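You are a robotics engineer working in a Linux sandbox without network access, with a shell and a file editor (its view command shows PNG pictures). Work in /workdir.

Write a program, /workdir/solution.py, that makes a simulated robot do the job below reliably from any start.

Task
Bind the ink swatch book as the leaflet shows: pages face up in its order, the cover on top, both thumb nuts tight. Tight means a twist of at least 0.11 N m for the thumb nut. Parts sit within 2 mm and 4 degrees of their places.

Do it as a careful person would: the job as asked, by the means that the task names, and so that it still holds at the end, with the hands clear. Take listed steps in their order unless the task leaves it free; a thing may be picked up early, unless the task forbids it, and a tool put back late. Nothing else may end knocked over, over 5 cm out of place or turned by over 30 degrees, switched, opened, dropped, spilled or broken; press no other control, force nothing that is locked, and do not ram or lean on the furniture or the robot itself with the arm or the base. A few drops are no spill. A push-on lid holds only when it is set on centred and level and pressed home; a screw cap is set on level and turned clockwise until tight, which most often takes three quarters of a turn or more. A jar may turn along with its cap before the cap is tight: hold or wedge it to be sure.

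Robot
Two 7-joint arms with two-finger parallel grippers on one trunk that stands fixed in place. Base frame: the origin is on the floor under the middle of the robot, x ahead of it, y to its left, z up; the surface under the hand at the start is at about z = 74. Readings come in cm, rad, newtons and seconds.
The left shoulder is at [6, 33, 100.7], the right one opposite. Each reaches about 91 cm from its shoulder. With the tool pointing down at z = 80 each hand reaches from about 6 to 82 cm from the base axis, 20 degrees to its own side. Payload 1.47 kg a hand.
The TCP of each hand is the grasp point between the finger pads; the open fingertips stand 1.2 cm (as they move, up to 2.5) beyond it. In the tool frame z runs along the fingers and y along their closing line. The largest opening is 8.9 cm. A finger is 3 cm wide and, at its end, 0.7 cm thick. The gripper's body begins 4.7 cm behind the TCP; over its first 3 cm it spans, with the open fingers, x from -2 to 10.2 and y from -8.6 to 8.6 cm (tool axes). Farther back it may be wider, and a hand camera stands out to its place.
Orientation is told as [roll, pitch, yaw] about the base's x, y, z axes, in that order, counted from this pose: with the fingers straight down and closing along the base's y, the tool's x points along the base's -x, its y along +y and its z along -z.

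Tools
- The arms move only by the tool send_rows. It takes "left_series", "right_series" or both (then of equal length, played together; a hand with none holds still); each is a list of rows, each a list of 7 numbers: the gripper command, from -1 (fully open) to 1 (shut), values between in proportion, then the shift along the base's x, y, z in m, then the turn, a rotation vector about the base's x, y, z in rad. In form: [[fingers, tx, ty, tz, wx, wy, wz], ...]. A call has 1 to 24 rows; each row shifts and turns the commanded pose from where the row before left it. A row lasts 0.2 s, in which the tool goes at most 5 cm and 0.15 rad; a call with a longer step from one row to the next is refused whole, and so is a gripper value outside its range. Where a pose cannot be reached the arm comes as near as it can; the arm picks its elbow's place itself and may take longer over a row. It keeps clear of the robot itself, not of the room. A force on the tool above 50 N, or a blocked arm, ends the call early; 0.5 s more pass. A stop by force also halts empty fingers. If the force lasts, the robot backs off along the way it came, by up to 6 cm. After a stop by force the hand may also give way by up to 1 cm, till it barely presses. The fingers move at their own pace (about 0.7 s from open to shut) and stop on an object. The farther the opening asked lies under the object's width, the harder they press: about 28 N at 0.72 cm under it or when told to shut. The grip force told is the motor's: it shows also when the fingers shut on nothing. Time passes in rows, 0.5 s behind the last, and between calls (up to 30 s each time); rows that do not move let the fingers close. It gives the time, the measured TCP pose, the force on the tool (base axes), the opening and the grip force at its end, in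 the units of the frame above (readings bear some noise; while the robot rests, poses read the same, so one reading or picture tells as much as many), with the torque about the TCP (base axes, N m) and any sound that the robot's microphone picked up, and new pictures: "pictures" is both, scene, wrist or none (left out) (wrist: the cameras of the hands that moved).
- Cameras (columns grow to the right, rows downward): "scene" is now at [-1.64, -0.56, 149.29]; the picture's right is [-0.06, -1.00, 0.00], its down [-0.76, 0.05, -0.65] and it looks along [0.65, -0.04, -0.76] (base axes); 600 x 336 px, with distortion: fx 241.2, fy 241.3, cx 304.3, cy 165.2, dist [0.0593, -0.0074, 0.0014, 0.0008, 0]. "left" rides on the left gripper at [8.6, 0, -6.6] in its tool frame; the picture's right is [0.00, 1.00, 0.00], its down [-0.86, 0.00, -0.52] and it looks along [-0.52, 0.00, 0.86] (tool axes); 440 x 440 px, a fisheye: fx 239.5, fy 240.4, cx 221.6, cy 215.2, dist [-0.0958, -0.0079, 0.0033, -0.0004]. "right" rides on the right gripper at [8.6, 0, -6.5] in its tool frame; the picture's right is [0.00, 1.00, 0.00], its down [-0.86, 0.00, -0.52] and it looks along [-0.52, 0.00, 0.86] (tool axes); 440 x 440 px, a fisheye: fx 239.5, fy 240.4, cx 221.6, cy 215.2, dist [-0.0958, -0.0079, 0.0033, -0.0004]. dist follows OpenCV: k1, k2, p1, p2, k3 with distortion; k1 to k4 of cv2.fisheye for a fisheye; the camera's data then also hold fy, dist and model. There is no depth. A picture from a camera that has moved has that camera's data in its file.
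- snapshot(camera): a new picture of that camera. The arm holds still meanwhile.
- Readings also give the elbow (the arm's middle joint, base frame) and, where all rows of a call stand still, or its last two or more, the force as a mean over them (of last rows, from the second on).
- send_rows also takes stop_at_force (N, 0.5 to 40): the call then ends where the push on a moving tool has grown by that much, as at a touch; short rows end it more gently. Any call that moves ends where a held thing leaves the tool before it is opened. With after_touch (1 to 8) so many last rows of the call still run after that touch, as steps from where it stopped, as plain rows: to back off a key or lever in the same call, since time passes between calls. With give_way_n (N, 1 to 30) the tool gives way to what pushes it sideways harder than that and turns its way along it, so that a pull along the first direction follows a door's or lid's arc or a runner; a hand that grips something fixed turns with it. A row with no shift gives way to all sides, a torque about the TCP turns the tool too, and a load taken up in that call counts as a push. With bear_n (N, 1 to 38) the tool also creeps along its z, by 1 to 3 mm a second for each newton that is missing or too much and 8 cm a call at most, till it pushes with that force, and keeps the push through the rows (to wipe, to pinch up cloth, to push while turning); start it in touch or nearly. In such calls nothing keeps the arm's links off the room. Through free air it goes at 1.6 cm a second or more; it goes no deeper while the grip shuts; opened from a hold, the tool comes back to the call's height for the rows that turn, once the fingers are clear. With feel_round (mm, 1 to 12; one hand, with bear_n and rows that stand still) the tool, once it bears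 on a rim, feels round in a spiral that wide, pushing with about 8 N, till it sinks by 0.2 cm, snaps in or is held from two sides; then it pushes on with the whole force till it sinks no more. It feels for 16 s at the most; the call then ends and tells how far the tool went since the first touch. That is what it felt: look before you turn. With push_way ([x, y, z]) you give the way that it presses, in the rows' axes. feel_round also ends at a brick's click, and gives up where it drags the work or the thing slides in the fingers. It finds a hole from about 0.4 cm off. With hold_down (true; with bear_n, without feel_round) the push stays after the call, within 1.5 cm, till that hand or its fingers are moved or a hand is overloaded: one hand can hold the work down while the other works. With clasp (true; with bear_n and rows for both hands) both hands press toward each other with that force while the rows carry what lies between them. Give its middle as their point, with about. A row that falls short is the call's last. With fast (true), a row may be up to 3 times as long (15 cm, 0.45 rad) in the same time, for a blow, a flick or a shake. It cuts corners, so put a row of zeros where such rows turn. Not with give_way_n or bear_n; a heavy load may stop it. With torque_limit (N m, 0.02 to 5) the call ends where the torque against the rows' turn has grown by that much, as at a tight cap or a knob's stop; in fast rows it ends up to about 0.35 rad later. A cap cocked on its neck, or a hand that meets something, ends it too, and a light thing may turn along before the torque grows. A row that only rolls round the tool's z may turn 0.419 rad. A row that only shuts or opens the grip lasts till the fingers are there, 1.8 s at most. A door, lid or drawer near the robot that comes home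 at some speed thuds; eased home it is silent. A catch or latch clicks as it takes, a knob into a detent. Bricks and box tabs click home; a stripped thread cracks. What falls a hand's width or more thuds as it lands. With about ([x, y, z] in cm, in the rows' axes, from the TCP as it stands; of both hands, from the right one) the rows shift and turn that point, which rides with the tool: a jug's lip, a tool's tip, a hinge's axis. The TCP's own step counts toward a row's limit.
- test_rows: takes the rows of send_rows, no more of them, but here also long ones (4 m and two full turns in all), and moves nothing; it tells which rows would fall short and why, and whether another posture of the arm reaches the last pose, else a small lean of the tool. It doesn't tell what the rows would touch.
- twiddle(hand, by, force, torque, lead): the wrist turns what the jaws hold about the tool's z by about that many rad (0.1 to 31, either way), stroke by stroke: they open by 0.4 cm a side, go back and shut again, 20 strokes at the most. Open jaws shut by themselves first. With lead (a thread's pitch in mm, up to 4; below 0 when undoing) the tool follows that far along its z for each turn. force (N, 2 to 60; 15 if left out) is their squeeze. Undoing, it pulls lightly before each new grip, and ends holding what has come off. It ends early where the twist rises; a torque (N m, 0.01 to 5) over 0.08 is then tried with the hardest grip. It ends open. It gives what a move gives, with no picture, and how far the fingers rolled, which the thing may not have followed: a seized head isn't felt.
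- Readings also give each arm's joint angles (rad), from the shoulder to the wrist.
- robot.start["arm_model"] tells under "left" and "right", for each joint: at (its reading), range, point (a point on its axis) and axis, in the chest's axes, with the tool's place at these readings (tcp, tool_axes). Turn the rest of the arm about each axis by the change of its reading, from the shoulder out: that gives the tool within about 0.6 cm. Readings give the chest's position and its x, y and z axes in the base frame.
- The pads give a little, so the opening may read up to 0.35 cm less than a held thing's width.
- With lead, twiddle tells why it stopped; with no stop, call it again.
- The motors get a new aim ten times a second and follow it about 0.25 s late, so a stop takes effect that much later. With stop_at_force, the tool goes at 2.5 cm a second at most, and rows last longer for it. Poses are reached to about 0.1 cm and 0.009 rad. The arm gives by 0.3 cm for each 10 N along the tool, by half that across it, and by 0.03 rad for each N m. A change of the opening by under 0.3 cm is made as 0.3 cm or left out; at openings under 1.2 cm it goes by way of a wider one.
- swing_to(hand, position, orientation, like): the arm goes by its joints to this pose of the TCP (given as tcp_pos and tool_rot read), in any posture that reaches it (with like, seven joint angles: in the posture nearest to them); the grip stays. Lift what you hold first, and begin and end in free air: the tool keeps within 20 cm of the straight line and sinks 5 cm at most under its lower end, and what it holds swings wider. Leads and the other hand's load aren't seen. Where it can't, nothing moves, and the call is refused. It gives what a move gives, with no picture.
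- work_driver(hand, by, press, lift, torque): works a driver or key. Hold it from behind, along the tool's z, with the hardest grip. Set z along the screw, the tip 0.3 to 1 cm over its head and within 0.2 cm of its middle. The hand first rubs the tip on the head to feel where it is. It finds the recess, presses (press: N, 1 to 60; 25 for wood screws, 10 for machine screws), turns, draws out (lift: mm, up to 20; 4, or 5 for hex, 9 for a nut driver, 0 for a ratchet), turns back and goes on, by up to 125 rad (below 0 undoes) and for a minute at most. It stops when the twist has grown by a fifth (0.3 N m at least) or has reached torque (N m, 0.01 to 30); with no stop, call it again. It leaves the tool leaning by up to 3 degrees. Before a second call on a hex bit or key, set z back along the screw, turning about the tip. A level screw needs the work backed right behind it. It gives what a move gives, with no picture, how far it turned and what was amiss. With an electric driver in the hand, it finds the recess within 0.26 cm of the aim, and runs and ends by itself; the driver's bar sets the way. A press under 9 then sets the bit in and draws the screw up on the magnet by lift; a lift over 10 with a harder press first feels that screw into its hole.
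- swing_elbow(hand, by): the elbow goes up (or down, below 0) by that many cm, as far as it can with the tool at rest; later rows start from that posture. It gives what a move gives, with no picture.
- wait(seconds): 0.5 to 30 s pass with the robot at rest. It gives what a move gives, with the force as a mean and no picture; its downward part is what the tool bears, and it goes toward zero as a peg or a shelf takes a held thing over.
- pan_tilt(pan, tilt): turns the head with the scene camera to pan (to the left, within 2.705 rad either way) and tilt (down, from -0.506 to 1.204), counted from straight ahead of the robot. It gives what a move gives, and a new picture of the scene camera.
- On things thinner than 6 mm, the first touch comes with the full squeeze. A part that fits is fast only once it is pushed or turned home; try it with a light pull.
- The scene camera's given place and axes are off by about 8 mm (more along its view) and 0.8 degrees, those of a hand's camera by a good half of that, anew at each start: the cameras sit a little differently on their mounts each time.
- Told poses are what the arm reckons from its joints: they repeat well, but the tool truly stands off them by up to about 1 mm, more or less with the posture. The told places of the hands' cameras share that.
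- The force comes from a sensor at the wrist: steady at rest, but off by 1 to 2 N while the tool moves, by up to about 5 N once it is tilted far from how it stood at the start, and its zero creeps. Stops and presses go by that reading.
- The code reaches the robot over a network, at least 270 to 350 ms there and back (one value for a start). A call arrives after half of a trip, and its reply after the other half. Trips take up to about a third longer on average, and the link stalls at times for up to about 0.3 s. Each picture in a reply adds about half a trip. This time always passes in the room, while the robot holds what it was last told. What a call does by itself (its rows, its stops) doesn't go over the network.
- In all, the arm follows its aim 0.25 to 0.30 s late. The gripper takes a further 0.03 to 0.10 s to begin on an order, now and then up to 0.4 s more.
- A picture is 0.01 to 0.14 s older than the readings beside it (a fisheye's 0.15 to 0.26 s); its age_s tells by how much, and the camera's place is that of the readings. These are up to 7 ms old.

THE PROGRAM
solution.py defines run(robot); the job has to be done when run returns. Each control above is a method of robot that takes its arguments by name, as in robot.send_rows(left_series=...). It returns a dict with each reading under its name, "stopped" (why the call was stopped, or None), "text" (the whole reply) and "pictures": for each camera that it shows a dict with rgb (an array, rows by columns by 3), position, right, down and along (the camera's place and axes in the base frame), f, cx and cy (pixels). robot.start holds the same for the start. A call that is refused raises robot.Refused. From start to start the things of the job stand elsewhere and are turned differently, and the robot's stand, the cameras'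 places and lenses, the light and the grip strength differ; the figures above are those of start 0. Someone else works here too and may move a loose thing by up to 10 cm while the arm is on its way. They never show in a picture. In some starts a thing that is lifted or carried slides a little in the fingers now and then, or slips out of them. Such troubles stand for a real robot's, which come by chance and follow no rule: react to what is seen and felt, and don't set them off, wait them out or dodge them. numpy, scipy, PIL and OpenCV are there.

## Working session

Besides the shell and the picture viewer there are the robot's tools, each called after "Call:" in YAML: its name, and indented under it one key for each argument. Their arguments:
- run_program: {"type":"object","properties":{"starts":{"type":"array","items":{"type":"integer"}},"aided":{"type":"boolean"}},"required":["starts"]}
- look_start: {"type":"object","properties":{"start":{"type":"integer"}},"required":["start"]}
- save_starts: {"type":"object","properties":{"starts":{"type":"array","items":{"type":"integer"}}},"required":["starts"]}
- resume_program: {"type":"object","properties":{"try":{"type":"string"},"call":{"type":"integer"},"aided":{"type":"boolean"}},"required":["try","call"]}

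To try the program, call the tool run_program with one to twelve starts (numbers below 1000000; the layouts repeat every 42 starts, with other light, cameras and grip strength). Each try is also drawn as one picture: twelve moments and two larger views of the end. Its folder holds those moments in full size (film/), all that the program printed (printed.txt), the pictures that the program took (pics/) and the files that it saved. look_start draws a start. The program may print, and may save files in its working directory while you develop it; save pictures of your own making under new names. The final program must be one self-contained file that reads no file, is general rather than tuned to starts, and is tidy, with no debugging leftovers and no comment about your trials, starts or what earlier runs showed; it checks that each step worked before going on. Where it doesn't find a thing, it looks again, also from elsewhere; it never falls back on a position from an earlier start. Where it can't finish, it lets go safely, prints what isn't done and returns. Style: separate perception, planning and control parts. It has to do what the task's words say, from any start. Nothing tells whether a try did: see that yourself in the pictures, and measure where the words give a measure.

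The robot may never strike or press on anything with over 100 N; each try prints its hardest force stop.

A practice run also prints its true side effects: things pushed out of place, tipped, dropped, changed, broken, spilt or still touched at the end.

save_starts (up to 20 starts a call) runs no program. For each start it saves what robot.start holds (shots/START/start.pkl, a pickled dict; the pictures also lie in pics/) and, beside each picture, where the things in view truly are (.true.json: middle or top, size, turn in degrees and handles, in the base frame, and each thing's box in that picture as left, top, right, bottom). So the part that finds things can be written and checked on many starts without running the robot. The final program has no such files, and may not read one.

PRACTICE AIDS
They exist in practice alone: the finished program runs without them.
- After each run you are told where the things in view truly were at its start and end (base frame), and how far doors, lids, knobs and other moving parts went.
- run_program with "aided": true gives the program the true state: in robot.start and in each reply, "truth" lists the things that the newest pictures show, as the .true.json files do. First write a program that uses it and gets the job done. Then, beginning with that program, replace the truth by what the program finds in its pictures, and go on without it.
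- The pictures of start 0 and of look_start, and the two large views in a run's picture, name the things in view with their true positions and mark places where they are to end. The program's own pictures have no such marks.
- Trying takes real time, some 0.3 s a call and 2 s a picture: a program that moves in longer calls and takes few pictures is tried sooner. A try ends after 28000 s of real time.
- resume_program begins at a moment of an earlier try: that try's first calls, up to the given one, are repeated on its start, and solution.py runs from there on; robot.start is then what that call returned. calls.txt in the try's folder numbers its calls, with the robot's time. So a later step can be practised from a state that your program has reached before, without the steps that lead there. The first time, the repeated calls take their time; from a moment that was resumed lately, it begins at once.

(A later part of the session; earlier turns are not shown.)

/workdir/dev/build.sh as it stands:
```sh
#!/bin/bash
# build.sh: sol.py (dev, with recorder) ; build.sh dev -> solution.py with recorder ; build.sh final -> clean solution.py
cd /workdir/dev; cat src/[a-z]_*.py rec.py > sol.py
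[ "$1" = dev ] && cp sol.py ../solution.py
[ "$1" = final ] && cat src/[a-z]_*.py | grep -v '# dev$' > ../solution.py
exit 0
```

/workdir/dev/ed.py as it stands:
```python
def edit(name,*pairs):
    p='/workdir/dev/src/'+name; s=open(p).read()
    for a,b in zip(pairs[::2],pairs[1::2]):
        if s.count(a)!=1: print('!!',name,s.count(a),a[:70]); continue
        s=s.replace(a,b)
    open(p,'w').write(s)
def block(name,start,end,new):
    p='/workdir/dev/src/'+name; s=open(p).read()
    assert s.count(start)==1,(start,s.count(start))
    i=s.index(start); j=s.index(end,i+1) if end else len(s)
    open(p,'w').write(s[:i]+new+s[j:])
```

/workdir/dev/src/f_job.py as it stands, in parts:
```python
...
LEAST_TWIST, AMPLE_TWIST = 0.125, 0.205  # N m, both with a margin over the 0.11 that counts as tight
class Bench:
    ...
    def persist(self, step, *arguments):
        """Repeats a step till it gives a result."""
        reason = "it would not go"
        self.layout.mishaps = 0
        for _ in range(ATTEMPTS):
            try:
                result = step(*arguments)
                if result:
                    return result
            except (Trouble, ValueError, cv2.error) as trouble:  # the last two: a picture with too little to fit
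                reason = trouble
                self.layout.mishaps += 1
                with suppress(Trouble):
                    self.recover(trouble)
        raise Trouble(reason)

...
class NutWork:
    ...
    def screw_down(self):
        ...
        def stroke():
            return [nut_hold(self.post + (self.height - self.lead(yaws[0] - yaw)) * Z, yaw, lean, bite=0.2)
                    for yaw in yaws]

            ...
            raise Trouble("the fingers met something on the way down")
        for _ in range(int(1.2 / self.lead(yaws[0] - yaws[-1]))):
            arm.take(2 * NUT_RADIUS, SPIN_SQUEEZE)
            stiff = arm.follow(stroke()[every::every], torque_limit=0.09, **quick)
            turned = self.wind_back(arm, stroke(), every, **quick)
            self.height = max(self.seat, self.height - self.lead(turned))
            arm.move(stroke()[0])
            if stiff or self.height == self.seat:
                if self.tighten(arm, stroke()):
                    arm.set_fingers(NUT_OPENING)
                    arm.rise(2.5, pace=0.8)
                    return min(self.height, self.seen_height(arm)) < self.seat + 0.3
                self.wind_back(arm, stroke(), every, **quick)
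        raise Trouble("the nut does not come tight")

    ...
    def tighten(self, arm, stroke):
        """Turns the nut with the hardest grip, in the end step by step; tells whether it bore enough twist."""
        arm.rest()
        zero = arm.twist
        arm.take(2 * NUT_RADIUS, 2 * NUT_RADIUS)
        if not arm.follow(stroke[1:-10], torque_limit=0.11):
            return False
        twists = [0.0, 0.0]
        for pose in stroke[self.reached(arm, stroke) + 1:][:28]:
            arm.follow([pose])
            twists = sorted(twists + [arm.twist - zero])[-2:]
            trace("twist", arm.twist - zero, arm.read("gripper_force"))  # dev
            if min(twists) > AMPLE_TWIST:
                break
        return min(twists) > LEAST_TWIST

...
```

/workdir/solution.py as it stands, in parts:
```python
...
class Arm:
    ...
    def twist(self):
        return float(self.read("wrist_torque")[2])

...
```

```bash
cd /workdir/dev; cp -r src old/src9; ./build.sh final; cd ..; awk 'length>120{print FILENAME": "FNR": "length}' solution.py; grep -n "trace\|checkpoint\|# dev\|truth\|open(\|pickle" solution.py; python3 -m pyflakes solution.py 2>&1 | head; python3 -c "import solution"; wc solution.py; cat dev/src/b_see.py dev/src/c_nut.py
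```

```text
python3.13: No module named pyflakes
 1684  9482 79424 solution.py


# =============================================================================
# Perception
# =============================================================================

# Points on the edges of a thing, the edges' directions, the way out of the surface
# that each edge bounds, that surface's colour, and the height of the wall under the edge.
Edges = namedtuple("Edges", "points tangents outward colours walls")


def tint(rgb):
    """Two log colour ratios and the log brightness."""
    red, green, blue = np.moveaxis(np.log(np.maximum(rgb, 0) + 6.0), -1, 0)
    return np.stack([red - green, blue - green, (red + green + blue) / 3], -1)


def likeness(rgb, colour, slack=1.0):
    """From 0 to 1, how much pixels look like a colour in any shade."""
    apart = (tint(rgb) - tint(np.asarray(colour, float))) / (np.array([0.13, 0.2, 0.5]) * slack)
    return np.exp(-0.5 * np.sum(apart ** 2, -1))


def camera_pose(picture):
    """The told pose of a picture's camera in the base frame."""
    axes = np.column_stack([picture["right"], picture["down"], picture["along"]])
    return pose_of(picture["position"], rotation(rotation_vector(axes)))


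class View:
    """A hand camera's fisheye picture with the place it was taken from."""

    def __init__(self, picture, board, mount, tool, opening):
        self.told = inverse(board) @ camera_pose(picture)
        self.focal = np.array([picture["f"], picture["fy"]])
        self.centre = np.array([picture["cx"], picture["cy"]])
        self.lens = np.r_[picture["dist"][::-1], 1.0]
        self.tool, self.opening = tool, opening
        self.rgb, self.gain = np.asarray(picture["rgb"], np.float32), 1.0
        self.remount(mount)
        self.balance(self.rgb[self.free > 0], COLOURS["table"])

    def remount(self, mount):
        """Corrects the camera's told place and masks the rim and the gripper."""
        self.pose = self.told @ mount
        self.free = np.zeros(self.rgb.shape[:2], np.uint8)
        lit = cv2.medianBlur((self.rgb.max(-1) > 12).astype(np.uint8), 5)
        cv2.fillConvexPoly(self.free, cv2.convexHull(cv2.findNonZero(lit)), 1)
        for box in gripper_boxes(self.opening):
            corners = self.project(carry(self.tool, box)).round().astype(np.int32)
            cv2.fillConvexPoly(self.free, cv2.convexHull(corners), 0)
        self.free = cv2.erode(self.free, np.ones((7, 7), np.uint8), borderValue=0)

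    def balance(self, samples, colour):
        gain = (np.array(colour) / np.maximum(np.median(samples, 0), 1)).astype(np.float32)
        self.rgb, self.gain = self.rgb * gain, self.gain * gain

    def balance_on_mat(self, board=np.eye(4)):
        spots = lattice(np.arange(-15, 12, 0.5), np.arange(-26, 26, 0.5), MAT_Z)
        rgb, seen = self.sample(carry(board, spots[(outside(FRAME, spots) > 1) & (outside(MAT, spots) < -0.7)]))
        if seen.sum() > 150:
            hues = tint(rgb[seen])[:, :2]
            spread = np.linalg.norm(hues - np.median(hues, 0), axis=1)
            self.balance(rgb[seen][spread <= np.median(spread)], COLOURS["mat"])

    def project(self, points, pose=None):
        pose = self.pose if pose is None else pose
        local = (points - pose[:3, 3]) @ pose[:3, :3]
        angle = np.arctan2(np.hypot(local[..., 0], local[..., 1]), local[..., 2]).clip(0, 1.5)
        radius = angle * np.polyval(self.lens, angle ** 2)
        return unit(local[..., :2]) * radius[..., None] * self.focal + self.centre

    def at(self, pixels):
        """The colours at pixels, and which of them show the room."""
        shape = pixels.shape[:-1]
        table = pixels.reshape(shape[0], -1, 2).astype(np.float32)
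        return (cv2.remap(self.rgb, table, None, cv2.INTER_LINEAR).reshape(*shape, 3),
                cv2.remap(self.free, table, None, cv2.INTER_NEAREST).reshape(shape) > 0)

    def sample(self, points):
        return self.at(self.project(points))

    def screened(self, points, screens):
        """Which points lie behind any of these flat things (pose, outline)."""
        hidden = np.zeros(points.shape[:-1], bool)
        for pose, outline in screens:
            eye, local = carry(inverse(pose), self.pose[:3, 3]), carry(inverse(pose), points)
            share = eye[2] / np.maximum(eye[2] - local[..., 2:], 1e-6)
            hidden |= (local[..., 2] < 0) & (outside(outline, eye + share * (local - eye)) < 0)
        return hidden


# ---- Fitting known outlines to the edges in pictures

def rect_edges(rect, colour, z=0.0, hollow=False, wall=0.0, spacing=0.4):
    points, outward = [], []
    for normal, along, across, extent in ((X, Y, rect.depth, rect.length), (Y, X, rect.length, rect.depth)):
        for side, step in product((1, -1), np.linspace(-1, 1, max(4, int(extent / spacing)))):
            points.append([rect.x, 0, z] + side * normal * across / 2 + along * step * (extent / 2 - 0.25))
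            outward.append(side * normal * (-1 if hollow else 1))
    return plane_edges(np.array(points), np.array(outward), colour, wall)


def plane_edges(points, outward, colour, wall):
    count = len(points)
    return Edges(points, np.cross(Z, outward), outward, np.tile(COLOURS[colour], (count, 1)), np.full(count, wall))


def joined(*parts):
    return Edges(*(np.concatenate(field) for field in zip(*parts)))


def sheet_edges(sheet):
    holes = [plane_edges(hole + HOLE_RADIUS * circle(10), -circle(10), sheet.name, 0.0) for hole in holes_of(sheet)]
    return joined(rect_edges(sheet.outline, sheet.name, wall=SHEET_THICKNESS), rect_edges(sheet.label, "paper"), *holes)


FRAME_EDGES = rect_edges(FRAME, "wood", spacing=0.3)
EMPTY_FRAME_EDGES = joined(FRAME_EDGES, rect_edges(POCKET, "wood", hollow=True))
EMPTY_BOARD_EDGES = joined(EMPTY_FRAME_EDGES, rect_edges(MAT, "mat", MAT_Z, spacing=1.5))


class EdgeMatch:
    """Where one picture shows the edges of a thing, sought within `reach` pixels of a guess."""

    STEP, MARGIN = 0.5, 6

    def __init__(self, view, edges, pose, reach, screens=()):
        eye = carry(inverse(pose), view.pose[:3, 3])
        wall_in_sight = np.sum((eye - edges.points) * edges.outward, 1) > 0
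        points = edges.points - np.outer(wall_in_sight * edges.walls / 2, Z)
        pixels, ahead, beyond = (view.project(carry(pose, points + 0.01 * way))
                                 for way in (0, edges.tangents, edges.outward))
        along = unit(ahead - pixels)
        normals = along[:, ::-1] * [1, -1]
        normals *= np.sign(np.sum(normals * (beyond - pixels), 1))[:, None]

        count = int(reach / self.STEP) + self.MARGIN
        offsets = np.arange(-count, count + 1) * self.STEP
        lines = pixels[:, None] + normals[:, None] * offsets[:, None]
        profile = np.mean([view.at(lines + side * along[:, None])[0] for side in (-1, 0, 1)], 0)
        slope = np.linalg.norm(gaussian_filter1d(profile, 1.5, axis=1, order=1), axis=2) / self.STEP
        like = likeness(profile, edges.colours[:, None], slack=1.6)
        within, without = np.roll(like, self.MARGIN - 1, 1), np.roll(like, 1 - self.MARGIN, 1)
        before, after = np.roll(slope, 1, 1), np.roll(slope, -1, 1)
        score = np.sqrt(slope) * (within - without) * (slope > np.maximum(before, after)) * (slope > 2.5)
        score[:, np.abs(offsets) > reach] = 0
        best = np.arange(len(points)), score.argmax(1)
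        bend = np.minimum(before[best] - 2 * slope[best] + after[best], -1e-6)
        offset = offsets[best[1]] + self.STEP * (before[best] - after[best]) / (2 * bend)

        in_sight = view.at(pixels)[1] & ~view.screened(carry(pose, points), screens)
        found = in_sight & (score[best] > 0.3)
        self.view, self.in_sight = view, in_sight.sum()
        self.points, self.normals = points[found], normals[found]
        self.pixels = (pixels + normals * offset[:, None])[found]

    def misses(self, pose, camera=None):
        return np.sum((self.view.project(carry(pose, self.points), camera) - self.pixels) * self.normals, 1)


def agreement(matches, pose):
    """The share of the edge points in sight that lie on an edge in the pictures."""
    hits = sum(np.sum(np.abs(match.misses(pose)) < 1.0) for match in matches)
    return hits / max(sum(match.in_sight for match in matches), 25)


def robust_solution(misses, start):
    return least_squares(misses, start, loss="cauchy", f_scale=0.5, x_scale="jac", max_nfev=40).x


LEVEL = np.array([3, 3, 3, 1e-4, 1e-4, 1.0])
FREE = np.array([3, 3, 3, 0.3, 0.3, 1.0])


def fit_pose(views, edges, guess, leeway, reaches, screens=()):
    """Refines a pose, with this leeway along and about its axes; gives it and the agreement."""
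    change = np.zeros(6)
    for reach in reaches:
        matches = [EdgeMatch(view, edges, guess @ nudge(change * leeway), reach, screens) for view in views]

        def misses(trial):
            pose = guess @ nudge(trial * leeway)
            return np.concatenate([match.misses(pose) * 2 / reach for match in matches] + [0.3 * trial])

        change = robust_solution(misses, change)
    pose = guess @ nudge(change * leeway)
    return pose, agreement(matches, pose)


def calibrate(views):
    """From views of the empty board: how the camera sits on its mount and where the board truly is."""
    leeway = np.r_[LEVEL, 1, 1, 1, 0.02, 0.02, 0.02]
    sightings = [(view, find_frame([view], (12, 14), 0.04)) for view in views]
    matches = [EdgeMatch(view, EMPTY_BOARD_EDGES, pose, 2) for view, pose in sightings if pose is not None]
    if len(matches) < 3:
        raise Trouble("the binding frame shows in too few pictures")

    def unpack(trial):
        return nudge((trial * leeway)[6:]), nudge((trial * leeway)[:6])

    def misses(trial):
        mount, board = unpack(trial)
        return np.concatenate([m.misses(board, m.view.told @ mount) / softness for m in matches] + [0.3 * trial])

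    change = np.zeros(12)
    for softness, reach in ((10, 5), (2, 3), (1, 2), (1, 2)):
        change = robust_solution(misses, change)
        mount, board = unpack(change)
        for view in views:
            view.remount(mount)
            view.balance_on_mat(board)
        matches = [EdgeMatch(view, EMPTY_BOARD_EDGES, board, reach) for view in views]
    if agreement(matches, board) < 0.6:
        raise Trouble("the pictures of the binding frame do not agree")
    return mount, board


def sighting_error(view, screens=()):
    """Where the board seems to be in a close picture; things near it seem off by as much."""
    leeway = np.array([0.05, 0.05, 0.05, 1e-4, 1e-4, 0.005])
    board, quality = fit_pose([view], FRAME_EDGES, np.eye(4), leeway, (6, 3, 2), screens)
    return board if quality > 0.6 else np.eye(4)


# ---- Finding things in a map of the work surface

class SurfaceMap:
    """Pictures laid out flat on a level plane."""

    CELL = 0.25

    def __init__(self, views, centre, half_size, screens=()):
        xs, ys = (centre[k] + np.arange(-half_size[k], half_size[k], self.CELL) for k in (0, 1))
        self.points = lattice(xs, ys, centre[2])
        self.rgb = np.zeros(self.points.shape, np.float32)
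        nearest = np.full(self.points.shape[:2], np.inf)
        for view in views:
            rgb, seen = view.sample(self.points)
            distance = np.linalg.norm(self.points - view.pose[:3, 3], axis=-1)
            better = seen & (distance < nearest) & ~view.screened(self.points, screens)
            self.rgb[better], nearest[better] = rgb[better], distance[better]
        self.seen = np.isfinite(nearest)

    def match(self, zones, yaws):
        """The best level pose of a pattern of zones (colour, rectangle, cut-out, weight), and its score."""
        steps = np.arange(-40, 41) * self.CELL
        layers = {name: np.where(self.seen, likeness(self.rgb, COLOURS[name], 1.3), 0.2).astype(np.float32)
                  for name in {zone[0] for zone in zones}}
        best_pose, best_score = None, -np.inf
        for yaw in yaws:
            spots = lattice(steps, steps) @ rotation(yaw * Z)
            score = 0
            for name, rect, cut, weight in zones:
                kernel = np.clip(0.5 - outside(rect, spots) / self.CELL, 0, 1)
                if cut is not None:
                    kernel *= np.clip(0.5 + outside(cut, spots) / self.CELL, 0, 1)
                score = score + cv2.filter2D(layers[name], -1, kernel * weight / kernel.sum(),
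                                             borderType=cv2.BORDER_CONSTANT)
            if score.max() > best_score:
                spot = self.points[np.unravel_index(score.argmax(), score.shape)]
                best_pose, best_score = pose_of(spot, rotation(yaw * Z)), score.max()
        return best_pose, best_score


def find_frame(views, half_size, yaw_range):
    """The pose of the empty binding frame, sought this far round where it is thought to be; or None."""
    zones = [("wood", FRAME, POCKET, 0.45), ("plate", POCKET, None, 0.35), ("mat", grown(FRAME, 1.2), FRAME, 0.2)]
    yaws = np.linspace(-yaw_range, yaw_range, 3 + 2 * int(yaw_range / 0.075))
    guess, score = SurfaceMap(views, (0, 0, 0), half_size).match(zones, yaws)
    if score < 0.35:
        return None
    for view in views:
        view.balance_on_mat(guess)
    pose, quality = fit_pose(views, EMPTY_FRAME_EDGES, guess, LEVEL, reaches=(16, 8, 4, 2))
    return pose if quality > 0.6 else None


def find_sheet(views, sheet, centre, half_size, screens):
    """The pose of a face-up sheet, sought this far round a point at about its height; or None."""
    zones = [(sheet.name, sheet.outline, sheet.label, 0.65), ("paper", sheet.label, None, 0.35),
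             (sheet.name, grown(sheet.outline, 0.8), sheet.outline, -0.3), (sheet.name, sheet.label, None, -0.2)]
    guess, score = SurfaceMap(views, centre, half_size, screens).match(zones, np.arange(72) * np.pi / 36)
    pose = track_sheet(views, sheet, guess) if score > 0.3 else None
    if pose is None or sheet.label.x != 0:
        return pose
    return spine_forward(views, sheet, pose)


def refind_sheet(view, sheet, last, screens):
    """The pose of a sheet that may have been moved or dropped since it was last seen, or None."""
    for height in (min(last[2, 3], 1.0), MAT_Z, 1.6):
        pose = find_sheet([view], sheet, (*last[:2, 3], height), (13, 13), screens)
        if pose is not None:
            return pose
    return track_sheet([view], sheet, last)


def track_sheet(views, sheet, guess):
    """The pose of a sheet that is nearly where it is guessed to be, or None."""
    edges, label = sheet_edges(sheet), rect_edges(sheet.label, "paper")
    rough = [fit_pose(views, part, guess, FREE, (reach, 8, 4))[0] for part, reach in ((label, 20), (edges, 12))]
    fits = [fit_pose(views, edges, start, FREE, (5, 3, 2)) for start in [guess] + rough]
    pose, quality = max(fits, key=lambda fit: fit[1])
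    return pose if quality > 0.55 else None


def spine_forward(views, sheet, pose):
    """Of a pose and its half turn, the one whose holes lie where the pictures show them."""
    holes = np.concatenate([hole + 0.12 * circle(6) for hole in holes_of(sheet)])

    def card_at_holes(trial):
        samples = [view.sample(carry(trial, holes)) for view in views]
        return sum(np.where(seen, likeness(rgb, COLOURS[sheet.name], 1.5), 0.5).sum() for rgb, seen in samples)

    return min((pose, pose @ pose_of(axes=rotation(np.pi * Z))), key=card_at_holes)


def read_leaflet(view):
    """The pages from the bottom up, as the stripes of the leaflet's view from above show
    them, and the leaflet's pose; or None."""
    cell, face = 0.15, rotation(-LEAFLET_SLOPE * Y)
    pitch = round(STRIPE_WIDTH / cell)
    best_score, best = 0.4 ** len(PAGES), None
    for yaw in np.arange(-0.15, 0.16, 0.05):
        plane = pose_of((15, 0, TABLE_Z), rotation(yaw * Z) @ face)
        points = carry(plane, lattice(np.arange(-4, 12, cell), np.arange(-40, 20, 0.5)))
        rgb, seen = view.sample(points)
        likes = np.array([likeness(rgb, COLOURS[name], 1.5) for name in [p.name for p in PAGES] + ["paper"]])
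        shares = [cv2.blur(like * seen / (likes.sum(0) + 0.02), (21, 3)) for like in likes[:-1]]
        for order in permutations(range(len(PAGES))):
            score = np.prod([np.roll(shares[k], -row * pitch, 0) for row, k in enumerate(order)], 0)
            if score.max() > best_score:
                lowest = points[np.unravel_index(score.argmax(), score.shape)]
                best_score, best = score.max(), (order, lowest + 1.5 * STRIPE_WIDTH * plane[:3, 0])
    if best is None:
        return None
    order, stripes = best
    eye, offset = view.pose[:3, 3], face @ STRIPES_AT
    stripes = eye + (stripes - eye) * (TABLE_Z + offset[2] - eye[2]) / (stripes[2] - eye[2])
    return [PAGES[k] for k in order], pose_of(stripes - offset, face)


# ---- Thumb nuts

def brassiness(view, rgb):
    """From 0 to 1, how much pixels look like brass: yellower than wood or card, or glaring in all but blue."""
    redness, blueness, _ = np.moveaxis(tint(rgb), -1, 0)
    red, green, blue = np.moveaxis(rgb / view.gain, -1, 0)
    glare = (red > 240) & (green > 232) & (blue < green - 16)
    return np.maximum(np.clip((-0.33 - blueness) / 0.2, 0, 1) * (redness < 0.6), glare)


def spot_nuts(views, screens):
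    """Rough places of the nuts that the pictures show, each from the nearest picture."""
    steps = np.arange(-11, 12) * SurfaceMap.CELL
    radii = np.linalg.norm(lattice(steps, steps), axis=-1)
    disc, ring = radii < 0.9, np.abs(radii - 2.3) < 0.4
    sightings = []
    for view in views:
        surface = SurfaceMap([view], (BOARD.x, 0, 0), (32, 45), screens)
        share = cv2.filter2D(brassiness(view, surface.rgb) * surface.seen, -1, disc / disc.sum() - ring / ring.sum())
        count, labels = cv2.connectedComponents((share > 0.55).astype(np.uint8))
        blobs = (surface.points[labels == k] for k in range(1, count))
        sightings += [(np.linalg.norm(blob.mean(0) - view.pose[:3, 3]), blob.mean(0))
                      for blob in blobs if len(blob) > 8 and np.ptp(blob, axis=0).max() < 4]
    places = []
    for _, place in sorted(sightings, key=lambda sighting: sighting[0]):
        if all(np.linalg.norm(place - other) > 2 for other in places):
            places.append(place)
    return places


class NutPatch:
    """The part of a picture round a nut, to compare with the silhouette of a pose."""

    HEAD = np.concatenate([NUT_RADIUS * circle(16) + side * NUT_HEAD / 2 * Z for side in (1, -1)])
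    COLLAR = np.concatenate([COLLAR_RADIUS * circle(12) - depth * Z for depth in (0, NUT_FOOT)])
    FACES = ((1, NUT_HEAD / 2), (-1, NUT_FOOT))
    RIM_LOSS = 0.7  # pixels of the rim that blur into the background

    def __init__(self, view, place, radius):
        half = int(radius * view.focal[0] / np.linalg.norm(place - view.pose[:3, 3]))
        steps = np.arange(-half, half + 1.0, 1.5)
        pixels = lattice(steps, steps)[..., :2] + view.project(place)
        rgb, seen = view.at(pixels)
        brass = brassiness(view, rgb) * seen
        solid = cv2.morphologyEx(brass, cv2.MORPH_CLOSE, cv2.getStructuringElement(cv2.MORPH_ELLIPSE, (11, 11)))
        brightness = rgb[..., 0] / (np.median(rgb[..., 0][brass > 0.5]) if np.any(brass > 0.5) else 255)
        dark = np.clip((0.8 - brightness) / 0.5, 0, 1) * (cv2.erode(solid, np.ones((5, 5))) > 0.5)
        self.view, self.pixels = view, pixels[seen].astype(np.float32)
        self.brass, self.dark = np.maximum(brass, dark)[seen], dark[seen]

    def covered(self, points):
        hull = cv2.convexHull(self.view.project(points).astype(np.float32))[:, 0]
        normals = unit(np.roll(hull, -1, 0) - hull)[:, ::-1] * np.float32([1, -1])
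        distance = (normals @ self.pixels.T - np.sum(normals * hull, 1)[:, None]).max(0)
        return np.clip(0.5 - (distance + self.RIM_LOSS) / 3, 0, 1)

    def silhouette(self, pose):
        return np.maximum(self.covered(carry(pose, self.HEAD)), self.covered(carry(pose, self.COLLAR)))

    def shows(self, pose):
        body = self.silhouette(pose)
        return body @ self.brass > max(60, 0.75 * body.sum())

    def misses(self, pose):
        eye = unit(carry(inverse(pose), self.view.pose[:3, 3]))
        side, height = self.FACES[int(eye[2] < 0)]
        bore = self.covered(carry(pose, HOLE_RADIUS * circle(10) + side * height * Z)) * min(1, 2 * abs(eye[2]))
        return np.concatenate([self.silhouette(pose) - self.brass, bore - self.dark])


def fit_nut(patches, guess, leeway):
    """Refines a nut's pose; gives it and the mismatch as a share of the brass in sight."""
    def misses(trial):
        pose = guess @ nudge((trial - 1) * leeway)
        return np.concatenate([patch.misses(pose) for patch in patches] + [2 * (trial - 1)])

    result = least_squares(misses, np.ones(6), diff_step=0.01, max_nfev=12, ftol=1e-3)
    return guess @ nudge((result.x - 1) * leeway), 2 * result.cost / max(sum(p.brass.sum() for p in patches), 1)


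def nut_patches(views, place, radius):
    return [patch for patch in (NutPatch(view, place, radius) for view in views) if patch.brass.sum() > 60]


def triangulate(views, spots):
    """The point nearest to the lines of sight from each camera to its spot."""
    eyes = np.array([view.pose[:3, 3] for view in views])
    across = [np.eye(3) - np.outer(ray, ray) for ray in unit(spots - eyes)]
    return np.linalg.solve(sum(across), sum(part @ eye for part, eye in zip(across, eyes)))


def measure_nut(views, spots):
    """The pose of the nut that close pictures show at these spots, however it lies; or None."""
    place = triangulate(views, spots)
    patches = nut_patches(views, place, 2.6)
    if len(patches) < 2:
        return None
    place = fit_nut(patches, pose_of(place), np.array([1, 1, 1, 0, 0, 0]))[0][:3, 3]
    patches = nut_patches(views, place, 1.7)
    if len(patches) < 2:
        return None
    tips = [0 * X, np.pi * X] + [angle * axis for angle in (0.8, 1.6) for axis in circle(6)] + list(2.4 * circle(3))
    leeway = np.array([1, 1, 1, 1, 1, 0])
    fits = [fit_nut(patches, pose_of(place, rotation(tip)), leeway) for tip in tips]
    pose, mismatch = min(fits, key=lambda fit: fit[1])
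    return pose if mismatch < 0.35 or all(patch.shows(pose) for patch in patches) else None


def track_nut(view, guess, leeway):
    """Where a nut is that can only have shifted from a guess, this freely along its axes; or None."""
    patch = NutPatch(view, guess[:3, 3], 1.9)
    pose, _ = fit_nut([patch], guess, np.r_[leeway, 0, 0, 0])
    trace("track_nut", pose[:3, 3] - guess[:3, 3], _, patch.silhouette(pose) @ patch.brass / max(1, patch.silhouette(pose).sum()))  # dev
    return pose[:3, 3] if patch.shows(pose) else None
```

Call:
run_program:
  starts: [420,421,422,423,424,425,426,427,428,429,430,431]

```text
start 420: the program ran to its end; ended at 751 s after 368 calls; force stops 0; side effects: none; picture: runs/042_start420/film.png
truly, at the start (base frame, cm): green swatch page middle [67.1, -22.5, 75.8], turned -90.0 degrees; gold swatch page middle [51.9, -22.5, 75.8], turned -90.0 degrees; red swatch page middle [67.7, 13.5, 75.8], turned -90.0 degrees; blue swatch page middle [60.0, -22.5, 75.8], turned -90.0 degrees; swatch book cover middle [60.3, 13.5, 75.8], turned -90.0 degrees; thumb nut middle [51.5, 2.6, 75.4], turned -101.0 degrees; thumb nut middle [50.4, -11.3, 75.4], turned 143.0 degrees; binding board middle [61.5, -4.5, 74.8], turned -90.0 degrees; binding plate middle [63.5, -4.5, 76.1], turned -90.0 degrees
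truly, at the end (base frame, cm): green swatch page middle [63.5, -4.5, 75.3], turned -91.0 degrees; gold swatch page middle [63.9, -4.5, 75.5], turned -91.0 degrees; red swatch page middle [64.1, -4.5, 75.8], turned -91.0 degrees; blue swatch page middle [64.5, -4.5, 76.0], turned -90.0 degrees; swatch book cover middle [64.7, -4.5, 76.3], turned -90.0 degrees; thumb nut middle [65.0, 0.1, 76.9], turned -145.0 degrees; thumb nut middle [65.0, -9.1, 76.9], turned 90.0 degrees; binding board middle [61.5, -4.5, 74.8], turned -90.0 degrees; binding plate middle [63.5, -4.5, 76.1], turned -91.0 degrees

start 421: the program ran to its end; ended at 943 s after 448 calls; force stops 0; side effects: none; picture: runs/042_start421/film.png
truly, at the start (base frame, cm): green swatch page middle [72.1, -12.5, 75.8], turned -90.0 degrees; gold swatch page middle [56.9, -12.5, 75.8], turned -90.0 degrees; red swatch page middle [72.7, 23.5, 75.8], turned -90.0 degrees; blue swatch page middle [65.0, -12.5, 75.8], turned -90.0 degrees; swatch book cover middle [65.3, 23.5, 75.8], turned -90.0 degrees; thumb nut middle [54.0, 21.9, 75.4], turned -45.0 degrees; thumb nut middle [55.0, 7.7, 75.4], turned 77.0 degrees; binding board middle [66.5, 5.5, 74.8], turned -90.0 degrees; binding plate middle [68.5, 5.5, 76.1], turned -90.0 degrees
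truly, at the end (base frame, cm): green swatch page middle [68.6, 5.5, 75.3], turned -90.0 degrees; gold swatch page middle [68.9, 5.5, 75.5], turned -91.0 degrees; red swatch page middle [69.2, 5.5, 75.8], turned -91.0 degrees; blue swatch page middle [69.5, 5.5, 76.0], turned -91.0 degrees; swatch book cover middle [69.8, 5.6, 76.3], turned -90.0 degrees; thumb nut middle [70.0, 10.1, 76.9], turned -100.0 degrees; thumb nut middle [69.9, 0.9, 76.9], turned 28.0 degrees

start 422: the program ran to its end; ended at 792 s after 408 calls; force stops 0; side effects: none; picture: runs/042_start422/film.png
truly, at the start (base frame, cm): green swatch page middle [67.1, -17.5, 75.8], turned -90.0 degrees; gold swatch page middle [51.9, -17.5, 75.8], turned -90.0 degrees; red swatch page middle [67.7, 18.5, 75.8], turned -90.0 degrees; blue swatch page middle [60.0, -17.5, 75.8], turned -90.0 degrees; swatch book cover middle [60.3, 18.5, 75.8], turned -90.0 degrees; thumb nut middle [49.6, 19.1, 75.4], turned 166.0 degrees; thumb nut middle [46.6, 8.1, 75.0], turned -92.0 degrees; binding board middle [61.5, 0.5, 74.8], turned -90.0 degrees; binding plate middle [63.5, 0.5, 76.1], turned -90.0 degrees
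truly, at the end (base frame, cm): green swatch page middle [63.6, 0.5, 75.3], turned -90.0 degrees; gold swatch page middle [63.9, 0.5, 75.5], turned -90.0 degrees; red swatch page middle [64.1, 0.4, 75.8], turned -90.0 degrees; blue swatch page middle [64.5, 0.4, 76.0], turned -90.0 degrees; swatch book cover middle [64.7, 0.4, 76.2], turned -91.0 degrees; thumb nut middle [65.0, 5.0, 76.9], turned 97.0 degrees; thumb nut middle [65.0, -4.2, 76.9], turned -122.0 degrees

start 423: the program ran to its end; ended at 931 s after 446 calls; force stops 0; side effects: none; picture: runs/042_start423/film.png
truly, at the start (base frame, cm): green swatch page middle [72.1, -22.5, 75.8], turned -90.0 degrees; gold swatch page middle [56.9, -22.5, 75.8], turned -90.0 degrees; red swatch page middle [72.7, 13.5, 75.8], turned -90.0 degrees; blue swatch page middle [65.0, -22.5, 75.8], turned -90.0 degrees; swatch book cover middle [65.3, 13.5, 75.8], turned -90.0 degrees; thumb nut middle [55.2, 7.0, 75.4], turned 89.0 degrees; thumb nut middle [54.5, 12.4, 75.4], turned 159.0 degrees
truly, at the end (base frame, cm): green swatch page middle [68.6, -4.6, 75.3], turned -90.0 degrees; gold swatch page middle [68.9, -4.6, 75.5], turned -90.0 degrees; red swatch page middle [69.2, -4.5, 75.8], turned -90.0 degrees; blue swatch page middle [69.5, -4.6, 76.0], turned -90.0 degrees; swatch book cover middle [69.8, -4.6, 76.2], turned -90.0 degrees; thumb nut middle [69.9, -9.1, 76.9], turned 18.0 degrees; thumb nut middle [70.0, 0.1, 76.9], turned 108.0 degrees

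start 424: the program ran to its end; ended at 749 s after 371 calls; force stops 0; side effects: none; picture: runs/042_start424/film.png
truly, at the start (base frame, cm): green swatch page middle [72.1, -17.5, 75.8], turned -90.0 degrees; gold swatch page middle [56.9, -17.5, 75.8], turned -90.0 degrees; red swatch page middle [72.7, 18.5, 75.8], turned -90.0 degrees; blue swatch page middle [65.0, -17.5, 75.8], turned -90.0 degrees; swatch book cover middle [65.3, 18.5, 75.8], turned -90.0 degrees; thumb nut middle [60.7, 6.4, 75.4], turned 39.0 degrees; thumb nut middle [55.4, -1.7, 75.4], turned 87.0 degrees; binding board middle [66.5, 0.5, 74.8], turned -90.0 degrees; binding plate middle [68.5, 0.5, 76.1], turned -90.0 degrees
truly, at the end (base frame, cm): green swatch page middle [68.6, 0.4, 75.3], turned -91.0 degrees; gold swatch page middle [68.9, 0.4, 75.5], turned -90.0 degrees; red swatch page middle [69.2, 0.4, 75.8], turned -90.0 degrees; blue swatch page middle [69.5, 0.5, 76.0], turned -90.0 degrees; swatch book cover middle [69.7, 0.4, 76.2], turned -91.0 degrees; thumb nut middle [70.0, 5.0, 76.9], turned -18.0 degrees; thumb nut middle [70.0, -4.2, 76.9], turned 21.0 degrees

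start 425: the program ran to its end; ended at 840 s after 423 calls; force stops 0; side effects: none; picture: runs/042_start425/film.png
truly, at the start (base frame, cm): green swatch page middle [72.1, -17.5, 75.8], turned -90.0 degrees; gold swatch page middle [56.9, -17.5, 75.8], turned -90.0 degrees; red swatch page middle [72.7, 18.5, 75.8], turned -90.0 degrees; blue swatch page middle [65.0, -17.5, 75.8], turned -90.0 degrees; swatch book cover middle [65.3, 18.5, 75.8], turned -90.0 degrees; thumb nut middle [58.6, 12.6, 75.4], turned 35.0 degrees; thumb nut middle [59.4, 27.3, 75.4], turned 145.0 degrees; binding board middle [66.5, 0.5, 74.8], turned -90.0 degrees; binding plate middle [68.5, 0.5, 76.1], turned -90.0 degrees
truly, at the end (base frame, cm): green swatch page middle [68.6, 0.5, 75.3], turned -91.0 degrees; gold swatch page middle [68.9, 0.4, 75.5], turned -91.0 degrees; red swatch page middle [69.2, 0.4, 75.8], turned -91.0 degrees; blue swatch page middle [69.5, 0.4, 76.0], turned -91.0 degrees; swatch book cover middle [69.8, 0.4, 76.2], turned -91.0 degrees; thumb nut middle [70.0, -4.1, 76.9], turned -28.0 degrees; thumb nut middle [70.1, 5.1, 76.9], turned 69.0 degrees

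start 426: the program ran to its end; ended at 792 s after 406 calls; force stops 0; side effects: none; picture: runs/042_start426/film.png
truly, at the start (base frame, cm): green swatch page middle [67.1, -12.5, 75.8], turned -90.0 degrees; gold swatch page middle [51.9, -12.5, 75.8], turned -90.0 degrees; red swatch page middle [67.7, 23.5, 75.8], turned -90.0 degrees; blue swatch page middle [60.0, -12.5, 75.8], turned -90.0 degrees; swatch book cover middle [60.3, 23.5, 75.8], turned -90.0 degrees; thumb nut middle [54.0, 32.1, 75.4], turned 139.0 degrees; thumb nut middle [48.4, 3.9, 75.4], turned -74.0 degrees; binding board middle [61.5, 5.5, 74.8], turned -90.0 degrees; binding plate middle [63.5, 5.5, 76.1], turned -90.0 degrees
truly, at the end (base frame, cm): green swatch page middle [63.6, 5.5, 75.3], turned -91.0 degrees; gold swatch page middle [63.9, 5.5, 75.5], turned -91.0 degrees; red swatch page middle [64.2, 5.5, 75.8], turned -91.0 degrees; blue swatch page middle [64.5, 5.5, 76.0], turned -90.0 degrees; swatch book cover middle [64.8, 5.5, 76.2], turned -90.0 degrees; thumb nut middle [65.1, 10.1, 76.9], turned 58.0 degrees; thumb nut middle [65.0, 0.9, 76.9], turned -122.0 degrees; binding board middle [61.5, 5.5, 74.8], turned -90.0 degrees; binding plate middle [63.5, 5.5, 76.1], turned -91.0 degrees

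start 427: the program ran to its end; ended at 727 s after 380 calls; force stops 0; side effects: none; picture: runs/042_start427/film.png
truly, at the start (base frame, cm): green swatch page middle [67.1, -27.5, 75.8], turned -90.0 degrees; gold swatch page middle [51.9, -27.5, 75.8], turned -90.0 degrees; red swatch page middle [67.7, 8.5, 75.8], turned -90.0 degrees; blue swatch page middle [60.0, -27.5, 75.8], turned -90.0 degrees; swatch book cover middle [60.3, 8.5, 75.8], turned -90.0 degrees; thumb nut middle [50.1, 6.8, 75.4], turned -94.0 degrees; thumb nut middle [45.6, -7.8, 74.5], turned 161.0 degrees; binding board middle [61.5, -9.5, 74.8], turned -90.0 degrees; binding plate middle [63.5, -9.5, 76.1], turned -90.0 degrees
truly, at the end (base frame, cm): green swatch page middle [63.6, -9.5, 75.3], turned -90.0 degrees; gold swatch page middle [63.9, -9.5, 75.5], turned -90.0 degrees; red swatch page middle [64.1, -9.5, 75.8], turned -90.0 degrees; blue swatch page middle [64.4, -9.6, 76.0], turned -90.0 degrees; swatch book cover middle [64.8, -9.5, 76.2], turned -90.0 degrees; thumb nut middle [65.0, -5.0, 76.9], turned -149.0 degrees; thumb nut middle [65.0, -14.2, 76.9], turned 29.0 degrees; binding board middle [61.5, -9.5, 74.8], turned -90.0 degrees; binding plate middle [63.4, -9.5, 76.1], turned -91.0 degrees

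start 428: the program ran to its end; ended at 810 s after 421 calls; force stops 0; side effects: none; picture: runs/042_start428/film.png
truly, at the start (base frame, cm): green swatch page middle [67.1, -22.5, 75.8], turned -90.0 degrees; gold swatch page middle [51.9, -22.5, 75.8], turned -90.0 degrees; red swatch page middle [67.7, 13.5, 75.8], turned -90.0 degrees; blue swatch page middle [60.0, -22.5, 75.8], turned -90.0 degrees; swatch book cover middle [60.3, 13.5, 75.8], turned -90.0 degrees; thumb nut middle [56.5, -11.3, 75.4], turned -54.0 degrees; thumb nut middle [57.9, 23.8, 74.5], turned 165.0 degrees; binding board middle [61.5, -4.5, 74.8], turned -90.0 degrees; binding plate middle [63.5, -4.5, 76.1], turned -90.0 degrees
truly, at the end (base frame, cm): green swatch page middle [63.6, -4.5, 75.3], turned -90.0 degrees; gold swatch page middle [63.9, -4.5, 75.5], turned -90.0 degrees; red swatch page middle [64.2, -4.6, 75.8], turned -90.0 degrees; blue swatch page middle [64.5, -4.5, 76.0], turned -90.0 degrees; swatch book cover middle [64.8, -4.6, 76.2], turned -90.0 degrees; thumb nut middle [65.0, -9.1, 76.9], turned -79.0 degrees; thumb nut middle [65.0, 0.1, 76.9], turned 74.0 degrees; binding board middle [61.5, -4.5, 74.8], turned -90.0 degrees; binding plate middle [63.5, -4.5, 76.1], turned -91.0 degrees

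start 429: the program ran to its end; ended at 940 s after 465 calls; force stops 0; side effects: none; picture: runs/042_start429/film.png
truly, at the start (base frame, cm): green swatch page middle [67.1, -22.5, 75.8], turned -90.0 degrees; gold swatch page middle [51.9, -22.5, 75.8], turned -90.0 degrees; red swatch page middle [67.7, 13.5, 75.8], turned -90.0 degrees; blue swatch page middle [60.0, -22.5, 75.8], turned -90.0 degrees; swatch book cover middle [60.3, 13.5, 75.8], turned -90.0 degrees; thumb nut middle [69.0, 23.7, 75.0], turned -176.0 degrees; thumb nut middle [55.9, -13.3, 75.4], turned 93.0 degrees; binding board middle [61.5, -4.5, 74.8], turned -90.0 degrees; binding plate middle [63.5, -4.5, 76.1], turned -90.0 degrees
truly, at the end (base frame, cm): green swatch page middle [63.5, -4.5, 75.3], turned -91.0 degrees; gold swatch page middle [63.9, -4.5, 75.5], turned -91.0 degrees; red swatch page middle [64.2, -4.5, 75.8], turned -90.0 degrees; blue swatch page middle [64.5, -4.5, 76.0], turned -90.0 degrees; swatch book cover middle [64.8, -4.6, 76.2], turned -90.0 degrees; thumb nut middle [65.1, 0.0, 76.9], turned 18.0 degrees; thumb nut middle [65.0, -9.2, 76.9], turned 70.0 degrees; binding board middle [61.5, -4.5, 74.8], turned -90.0 degrees; binding plate middle [63.5, -4.6, 76.1], turned -91.0 degrees

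start 430: the program ran to its end; ended at 768 s after 387 calls; force stops 0; side effects: none; picture: runs/042_start430/film.png
truly, at the start (base frame, cm): green swatch page middle [72.1, -27.5, 75.8], turned -90.0 degrees; gold swatch page middle [56.9, -27.5, 75.8], turned -90.0 degrees; red swatch page middle [72.7, 8.5, 75.8], turned -90.0 degrees; blue swatch page middle [65.0, -27.5, 75.8], turned -90.0 degrees; swatch book cover middle [65.3, 8.5, 75.8], turned -90.0 degrees; thumb nut middle [51.8, -1.6, 74.9], turned 77.0 degrees; thumb nut middle [50.5, 14.8, 74.5], turned 142.0 degrees; binding board middle [66.5, -9.5, 74.8], turned -90.0 degrees; binding plate middle [68.5, -9.5, 76.1], turned -90.0 degrees
truly, at the end (base frame, cm): green swatch page middle [68.6, -9.5, 75.3], turned -90.0 degrees; gold swatch page middle [68.9, -9.5, 75.5], turned -90.0 degrees; red swatch page middle [69.2, -9.5, 75.8], turned -90.0 degrees; blue swatch page middle [69.5, -9.6, 76.0], turned -91.0 degrees; swatch book cover middle [69.8, -9.6, 76.2], turned -91.0 degrees; thumb nut middle [69.9, -14.1, 76.9], turned -70.0 degrees; thumb nut middle [70.0, -4.9, 76.9], turned 108.0 degrees; binding board middle [66.5, -9.5, 74.8], turned -90.0 degrees; binding plate middle [68.4, -9.5, 76.1], turned -91.0 degrees

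start 431: the program ran to its end; ended at 783 s after 389 calls; force stops 0; side effects: none; picture: runs/042_start431/film.png
truly, at the start (base frame, cm): green swatch page middle [72.1, -17.5, 75.8], turned -90.0 degrees; gold swatch page middle [56.9, -17.5, 75.8], turned -90.0 degrees; red swatch page middle [72.7, 18.5, 75.8], turned -90.0 degrees; blue swatch page middle [65.0, -17.5, 75.8], turned -90.0 degrees; swatch book cover middle [65.3, 18.5, 75.8], turned -90.0 degrees; thumb nut middle [57.4, 26.3, 75.4], turned -111.0 degrees; thumb nut middle [56.0, -4.6, 75.4], turned -115.0 degrees; binding board middle [66.5, 0.5, 74.8], turned -90.0 degrees; binding plate middle [68.4, 0.5, 76.1], turned -90.0 degrees
truly, at the end (base frame, cm): green swatch page middle [68.6, 0.5, 75.3], turned -90.0 degrees; gold swatch page middle [68.9, 0.5, 75.5], turned -90.0 degrees; red swatch page middle [69.2, 0.5, 75.8], turned -90.0 degrees; blue swatch page middle [69.5, 0.5, 76.0], turned -91.0 degrees; swatch book cover middle [69.8, 0.5, 76.3], turned -90.0 degrees; thumb nut middle [70.0, 5.2, 76.9], turned 180.0 degrees; thumb nut middle [70.0, -4.0, 76.9], turned 173.0 degrees
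```

```bash
cd /workdir; md5sum solution.py; ls runs/042_start420; for d in runs/042_*; do echo "$d: printed=[$(cat $d/printed.txt)]"; done; tail -30 runs/042_start420/calls.txt | cut -c1-220; grep -il "left the tool\|stopped" runs/042_*/calls.txt
```

```text
9d73999f86d811916792956a34a5d9aa  solution.py
calls.txt
film
film.png
pics
printed.txt
solution.py
runs/042_start420: printed=[]
runs/042_start421: printed=[]
runs/042_start422: printed=[]
runs/042_start423: printed=[]
runs/042_start424: printed=[]
runs/042_start425: printed=[]
runs/042_start426: printed=[]
runs/042_start427: printed=[]
runs/042_start428: printed=[]
runs/042_start429: printed=[]
runs/042_start430: printed=[]
runs/042_start431: printed=[]
339 695.3 s send_rows
340 697.3 s send_rows
341 698.7 s send_rows
342 702.6 s send_rows
343 703.9 s send_rows
344 705.4 s send_rows
345 708.7 s send_rows
346 710.3 s send_rows
347 711.6 s send_rows
348 715.6 s send_rows
349 716.9 s send_rows
350 718.7 s send_rows
351 722.7 s send_rows
352 724.2 s send_rows
353 725.5 s send_rows
354 729.3 s send_rows
355 730.6 s send_rows
356 732.1 s wait
357 733.6 s send_rows
358 734.9 s send_rows
359 736.2 s send_rows
360 737.6 s send_rows
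361 738.7 s send_rows
362 739.8 s send_rows
363 741.4 s send_rows
364 743.3 s send_rows
365 745.1 s send_rows
366 745.5 s snapshot
367 747.3 s send_rows
368 750.8 s send_rows
```

View /workdir/runs/042_start429/film.png

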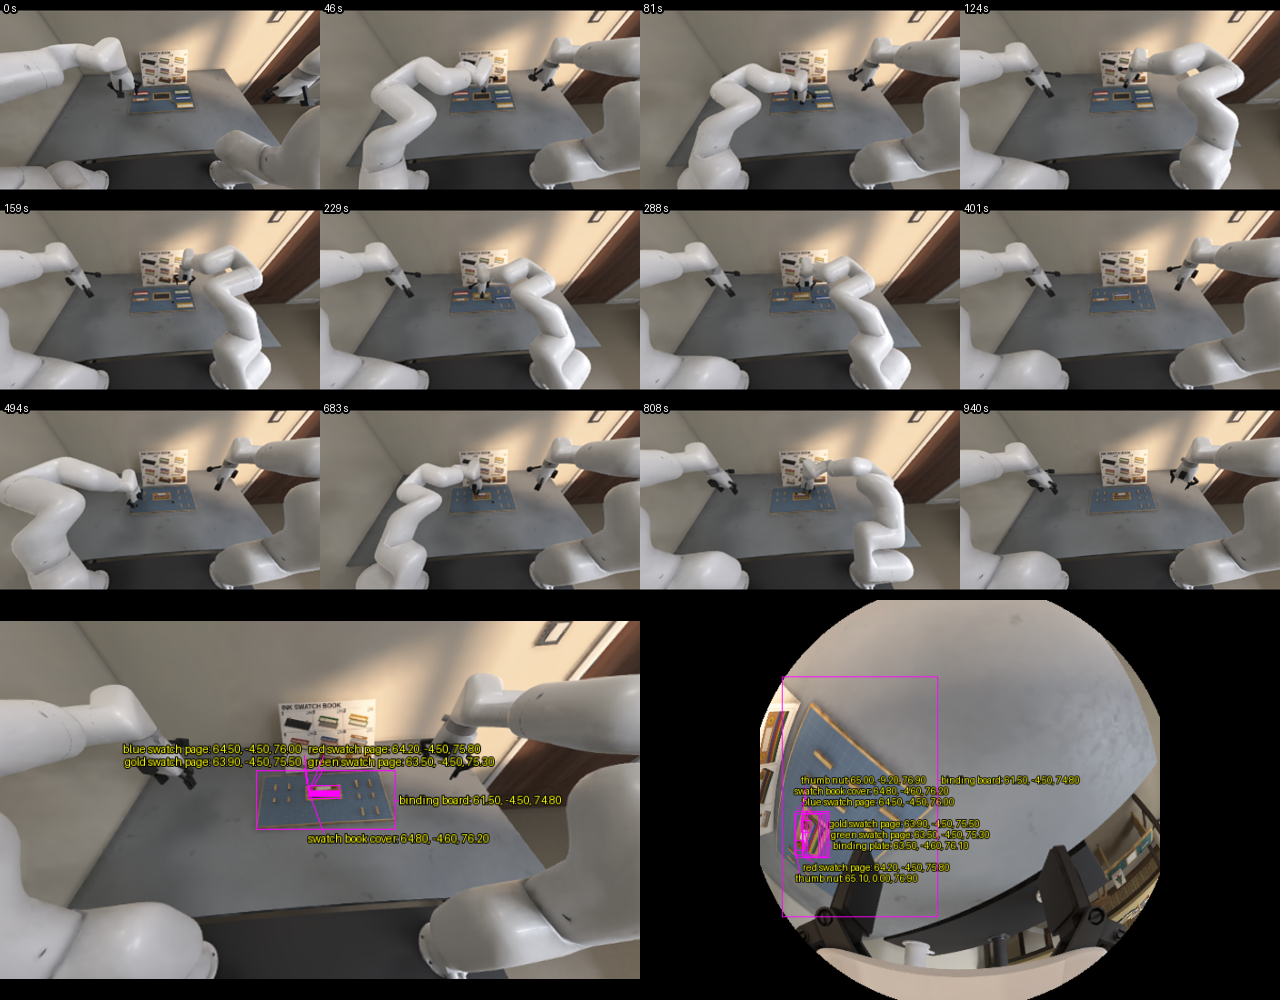

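```bash
cd /workdir/dev; python3 - <<'E'
from ed import *
edit('f_job.py','''                reason = trouble
                self.layout.mishaps += 1
''','''                print(f"A step failed, as {trouble}.")
                reason = trouble
                self.layout.mishaps += 1
''','''                if self.tighten(arm, stroke()):
                    arm.set_fingers''','''                twist = self.tighten(arm, stroke())
                if twist > LEAST_TWIST:
                    print(f"The {self.name} nut is tightened to {twist:.2f} N m.")
                    arm.set_fingers''','''in the end step by step; tells whether it bore enough twist."""''','''in the end step by step; gives the twist that it bore twice."""''',
'''torque_limit=0.11):
            return False''','''torque_limit=0.11):
            return 0.0''','''        return min(twists) > LEAST_TWIST''','''        return min(twists)''')
E
./build.sh final; diff ../solution.py ../runs/042_start420/solution.py; awk 'length>120{print FNR}' ../solution.py; cd ..; python3 -c "import solution"; md5sum solution.py
```

```text
1206d1205
<                 print(f"A step failed, as {trouble}.")
1624,1626c1623
<                 twist = self.tighten(arm, stroke())
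<                 if twist > LEAST_TWIST:
<                     print(f"The {self.name} nut is tightened to {twist:.2f} N m.")
---
>                 if self.tighten(arm, stroke()):
1647c1644
<         """Turns the nut with the hardest grip, in the end step by step; gives the twist that it bore twice."""
---
>         """Turns the nut with the hardest grip, in the end step by step; tells whether it bore enough twist."""
1652c1649
<             return 0.0
---
>             return False
1659c1656
<         return min(twists)
---
>         return min(twists) > LEAST_TWIST
bc3f730351f7d8e80d657c1251fc4c8c  solution.py
```

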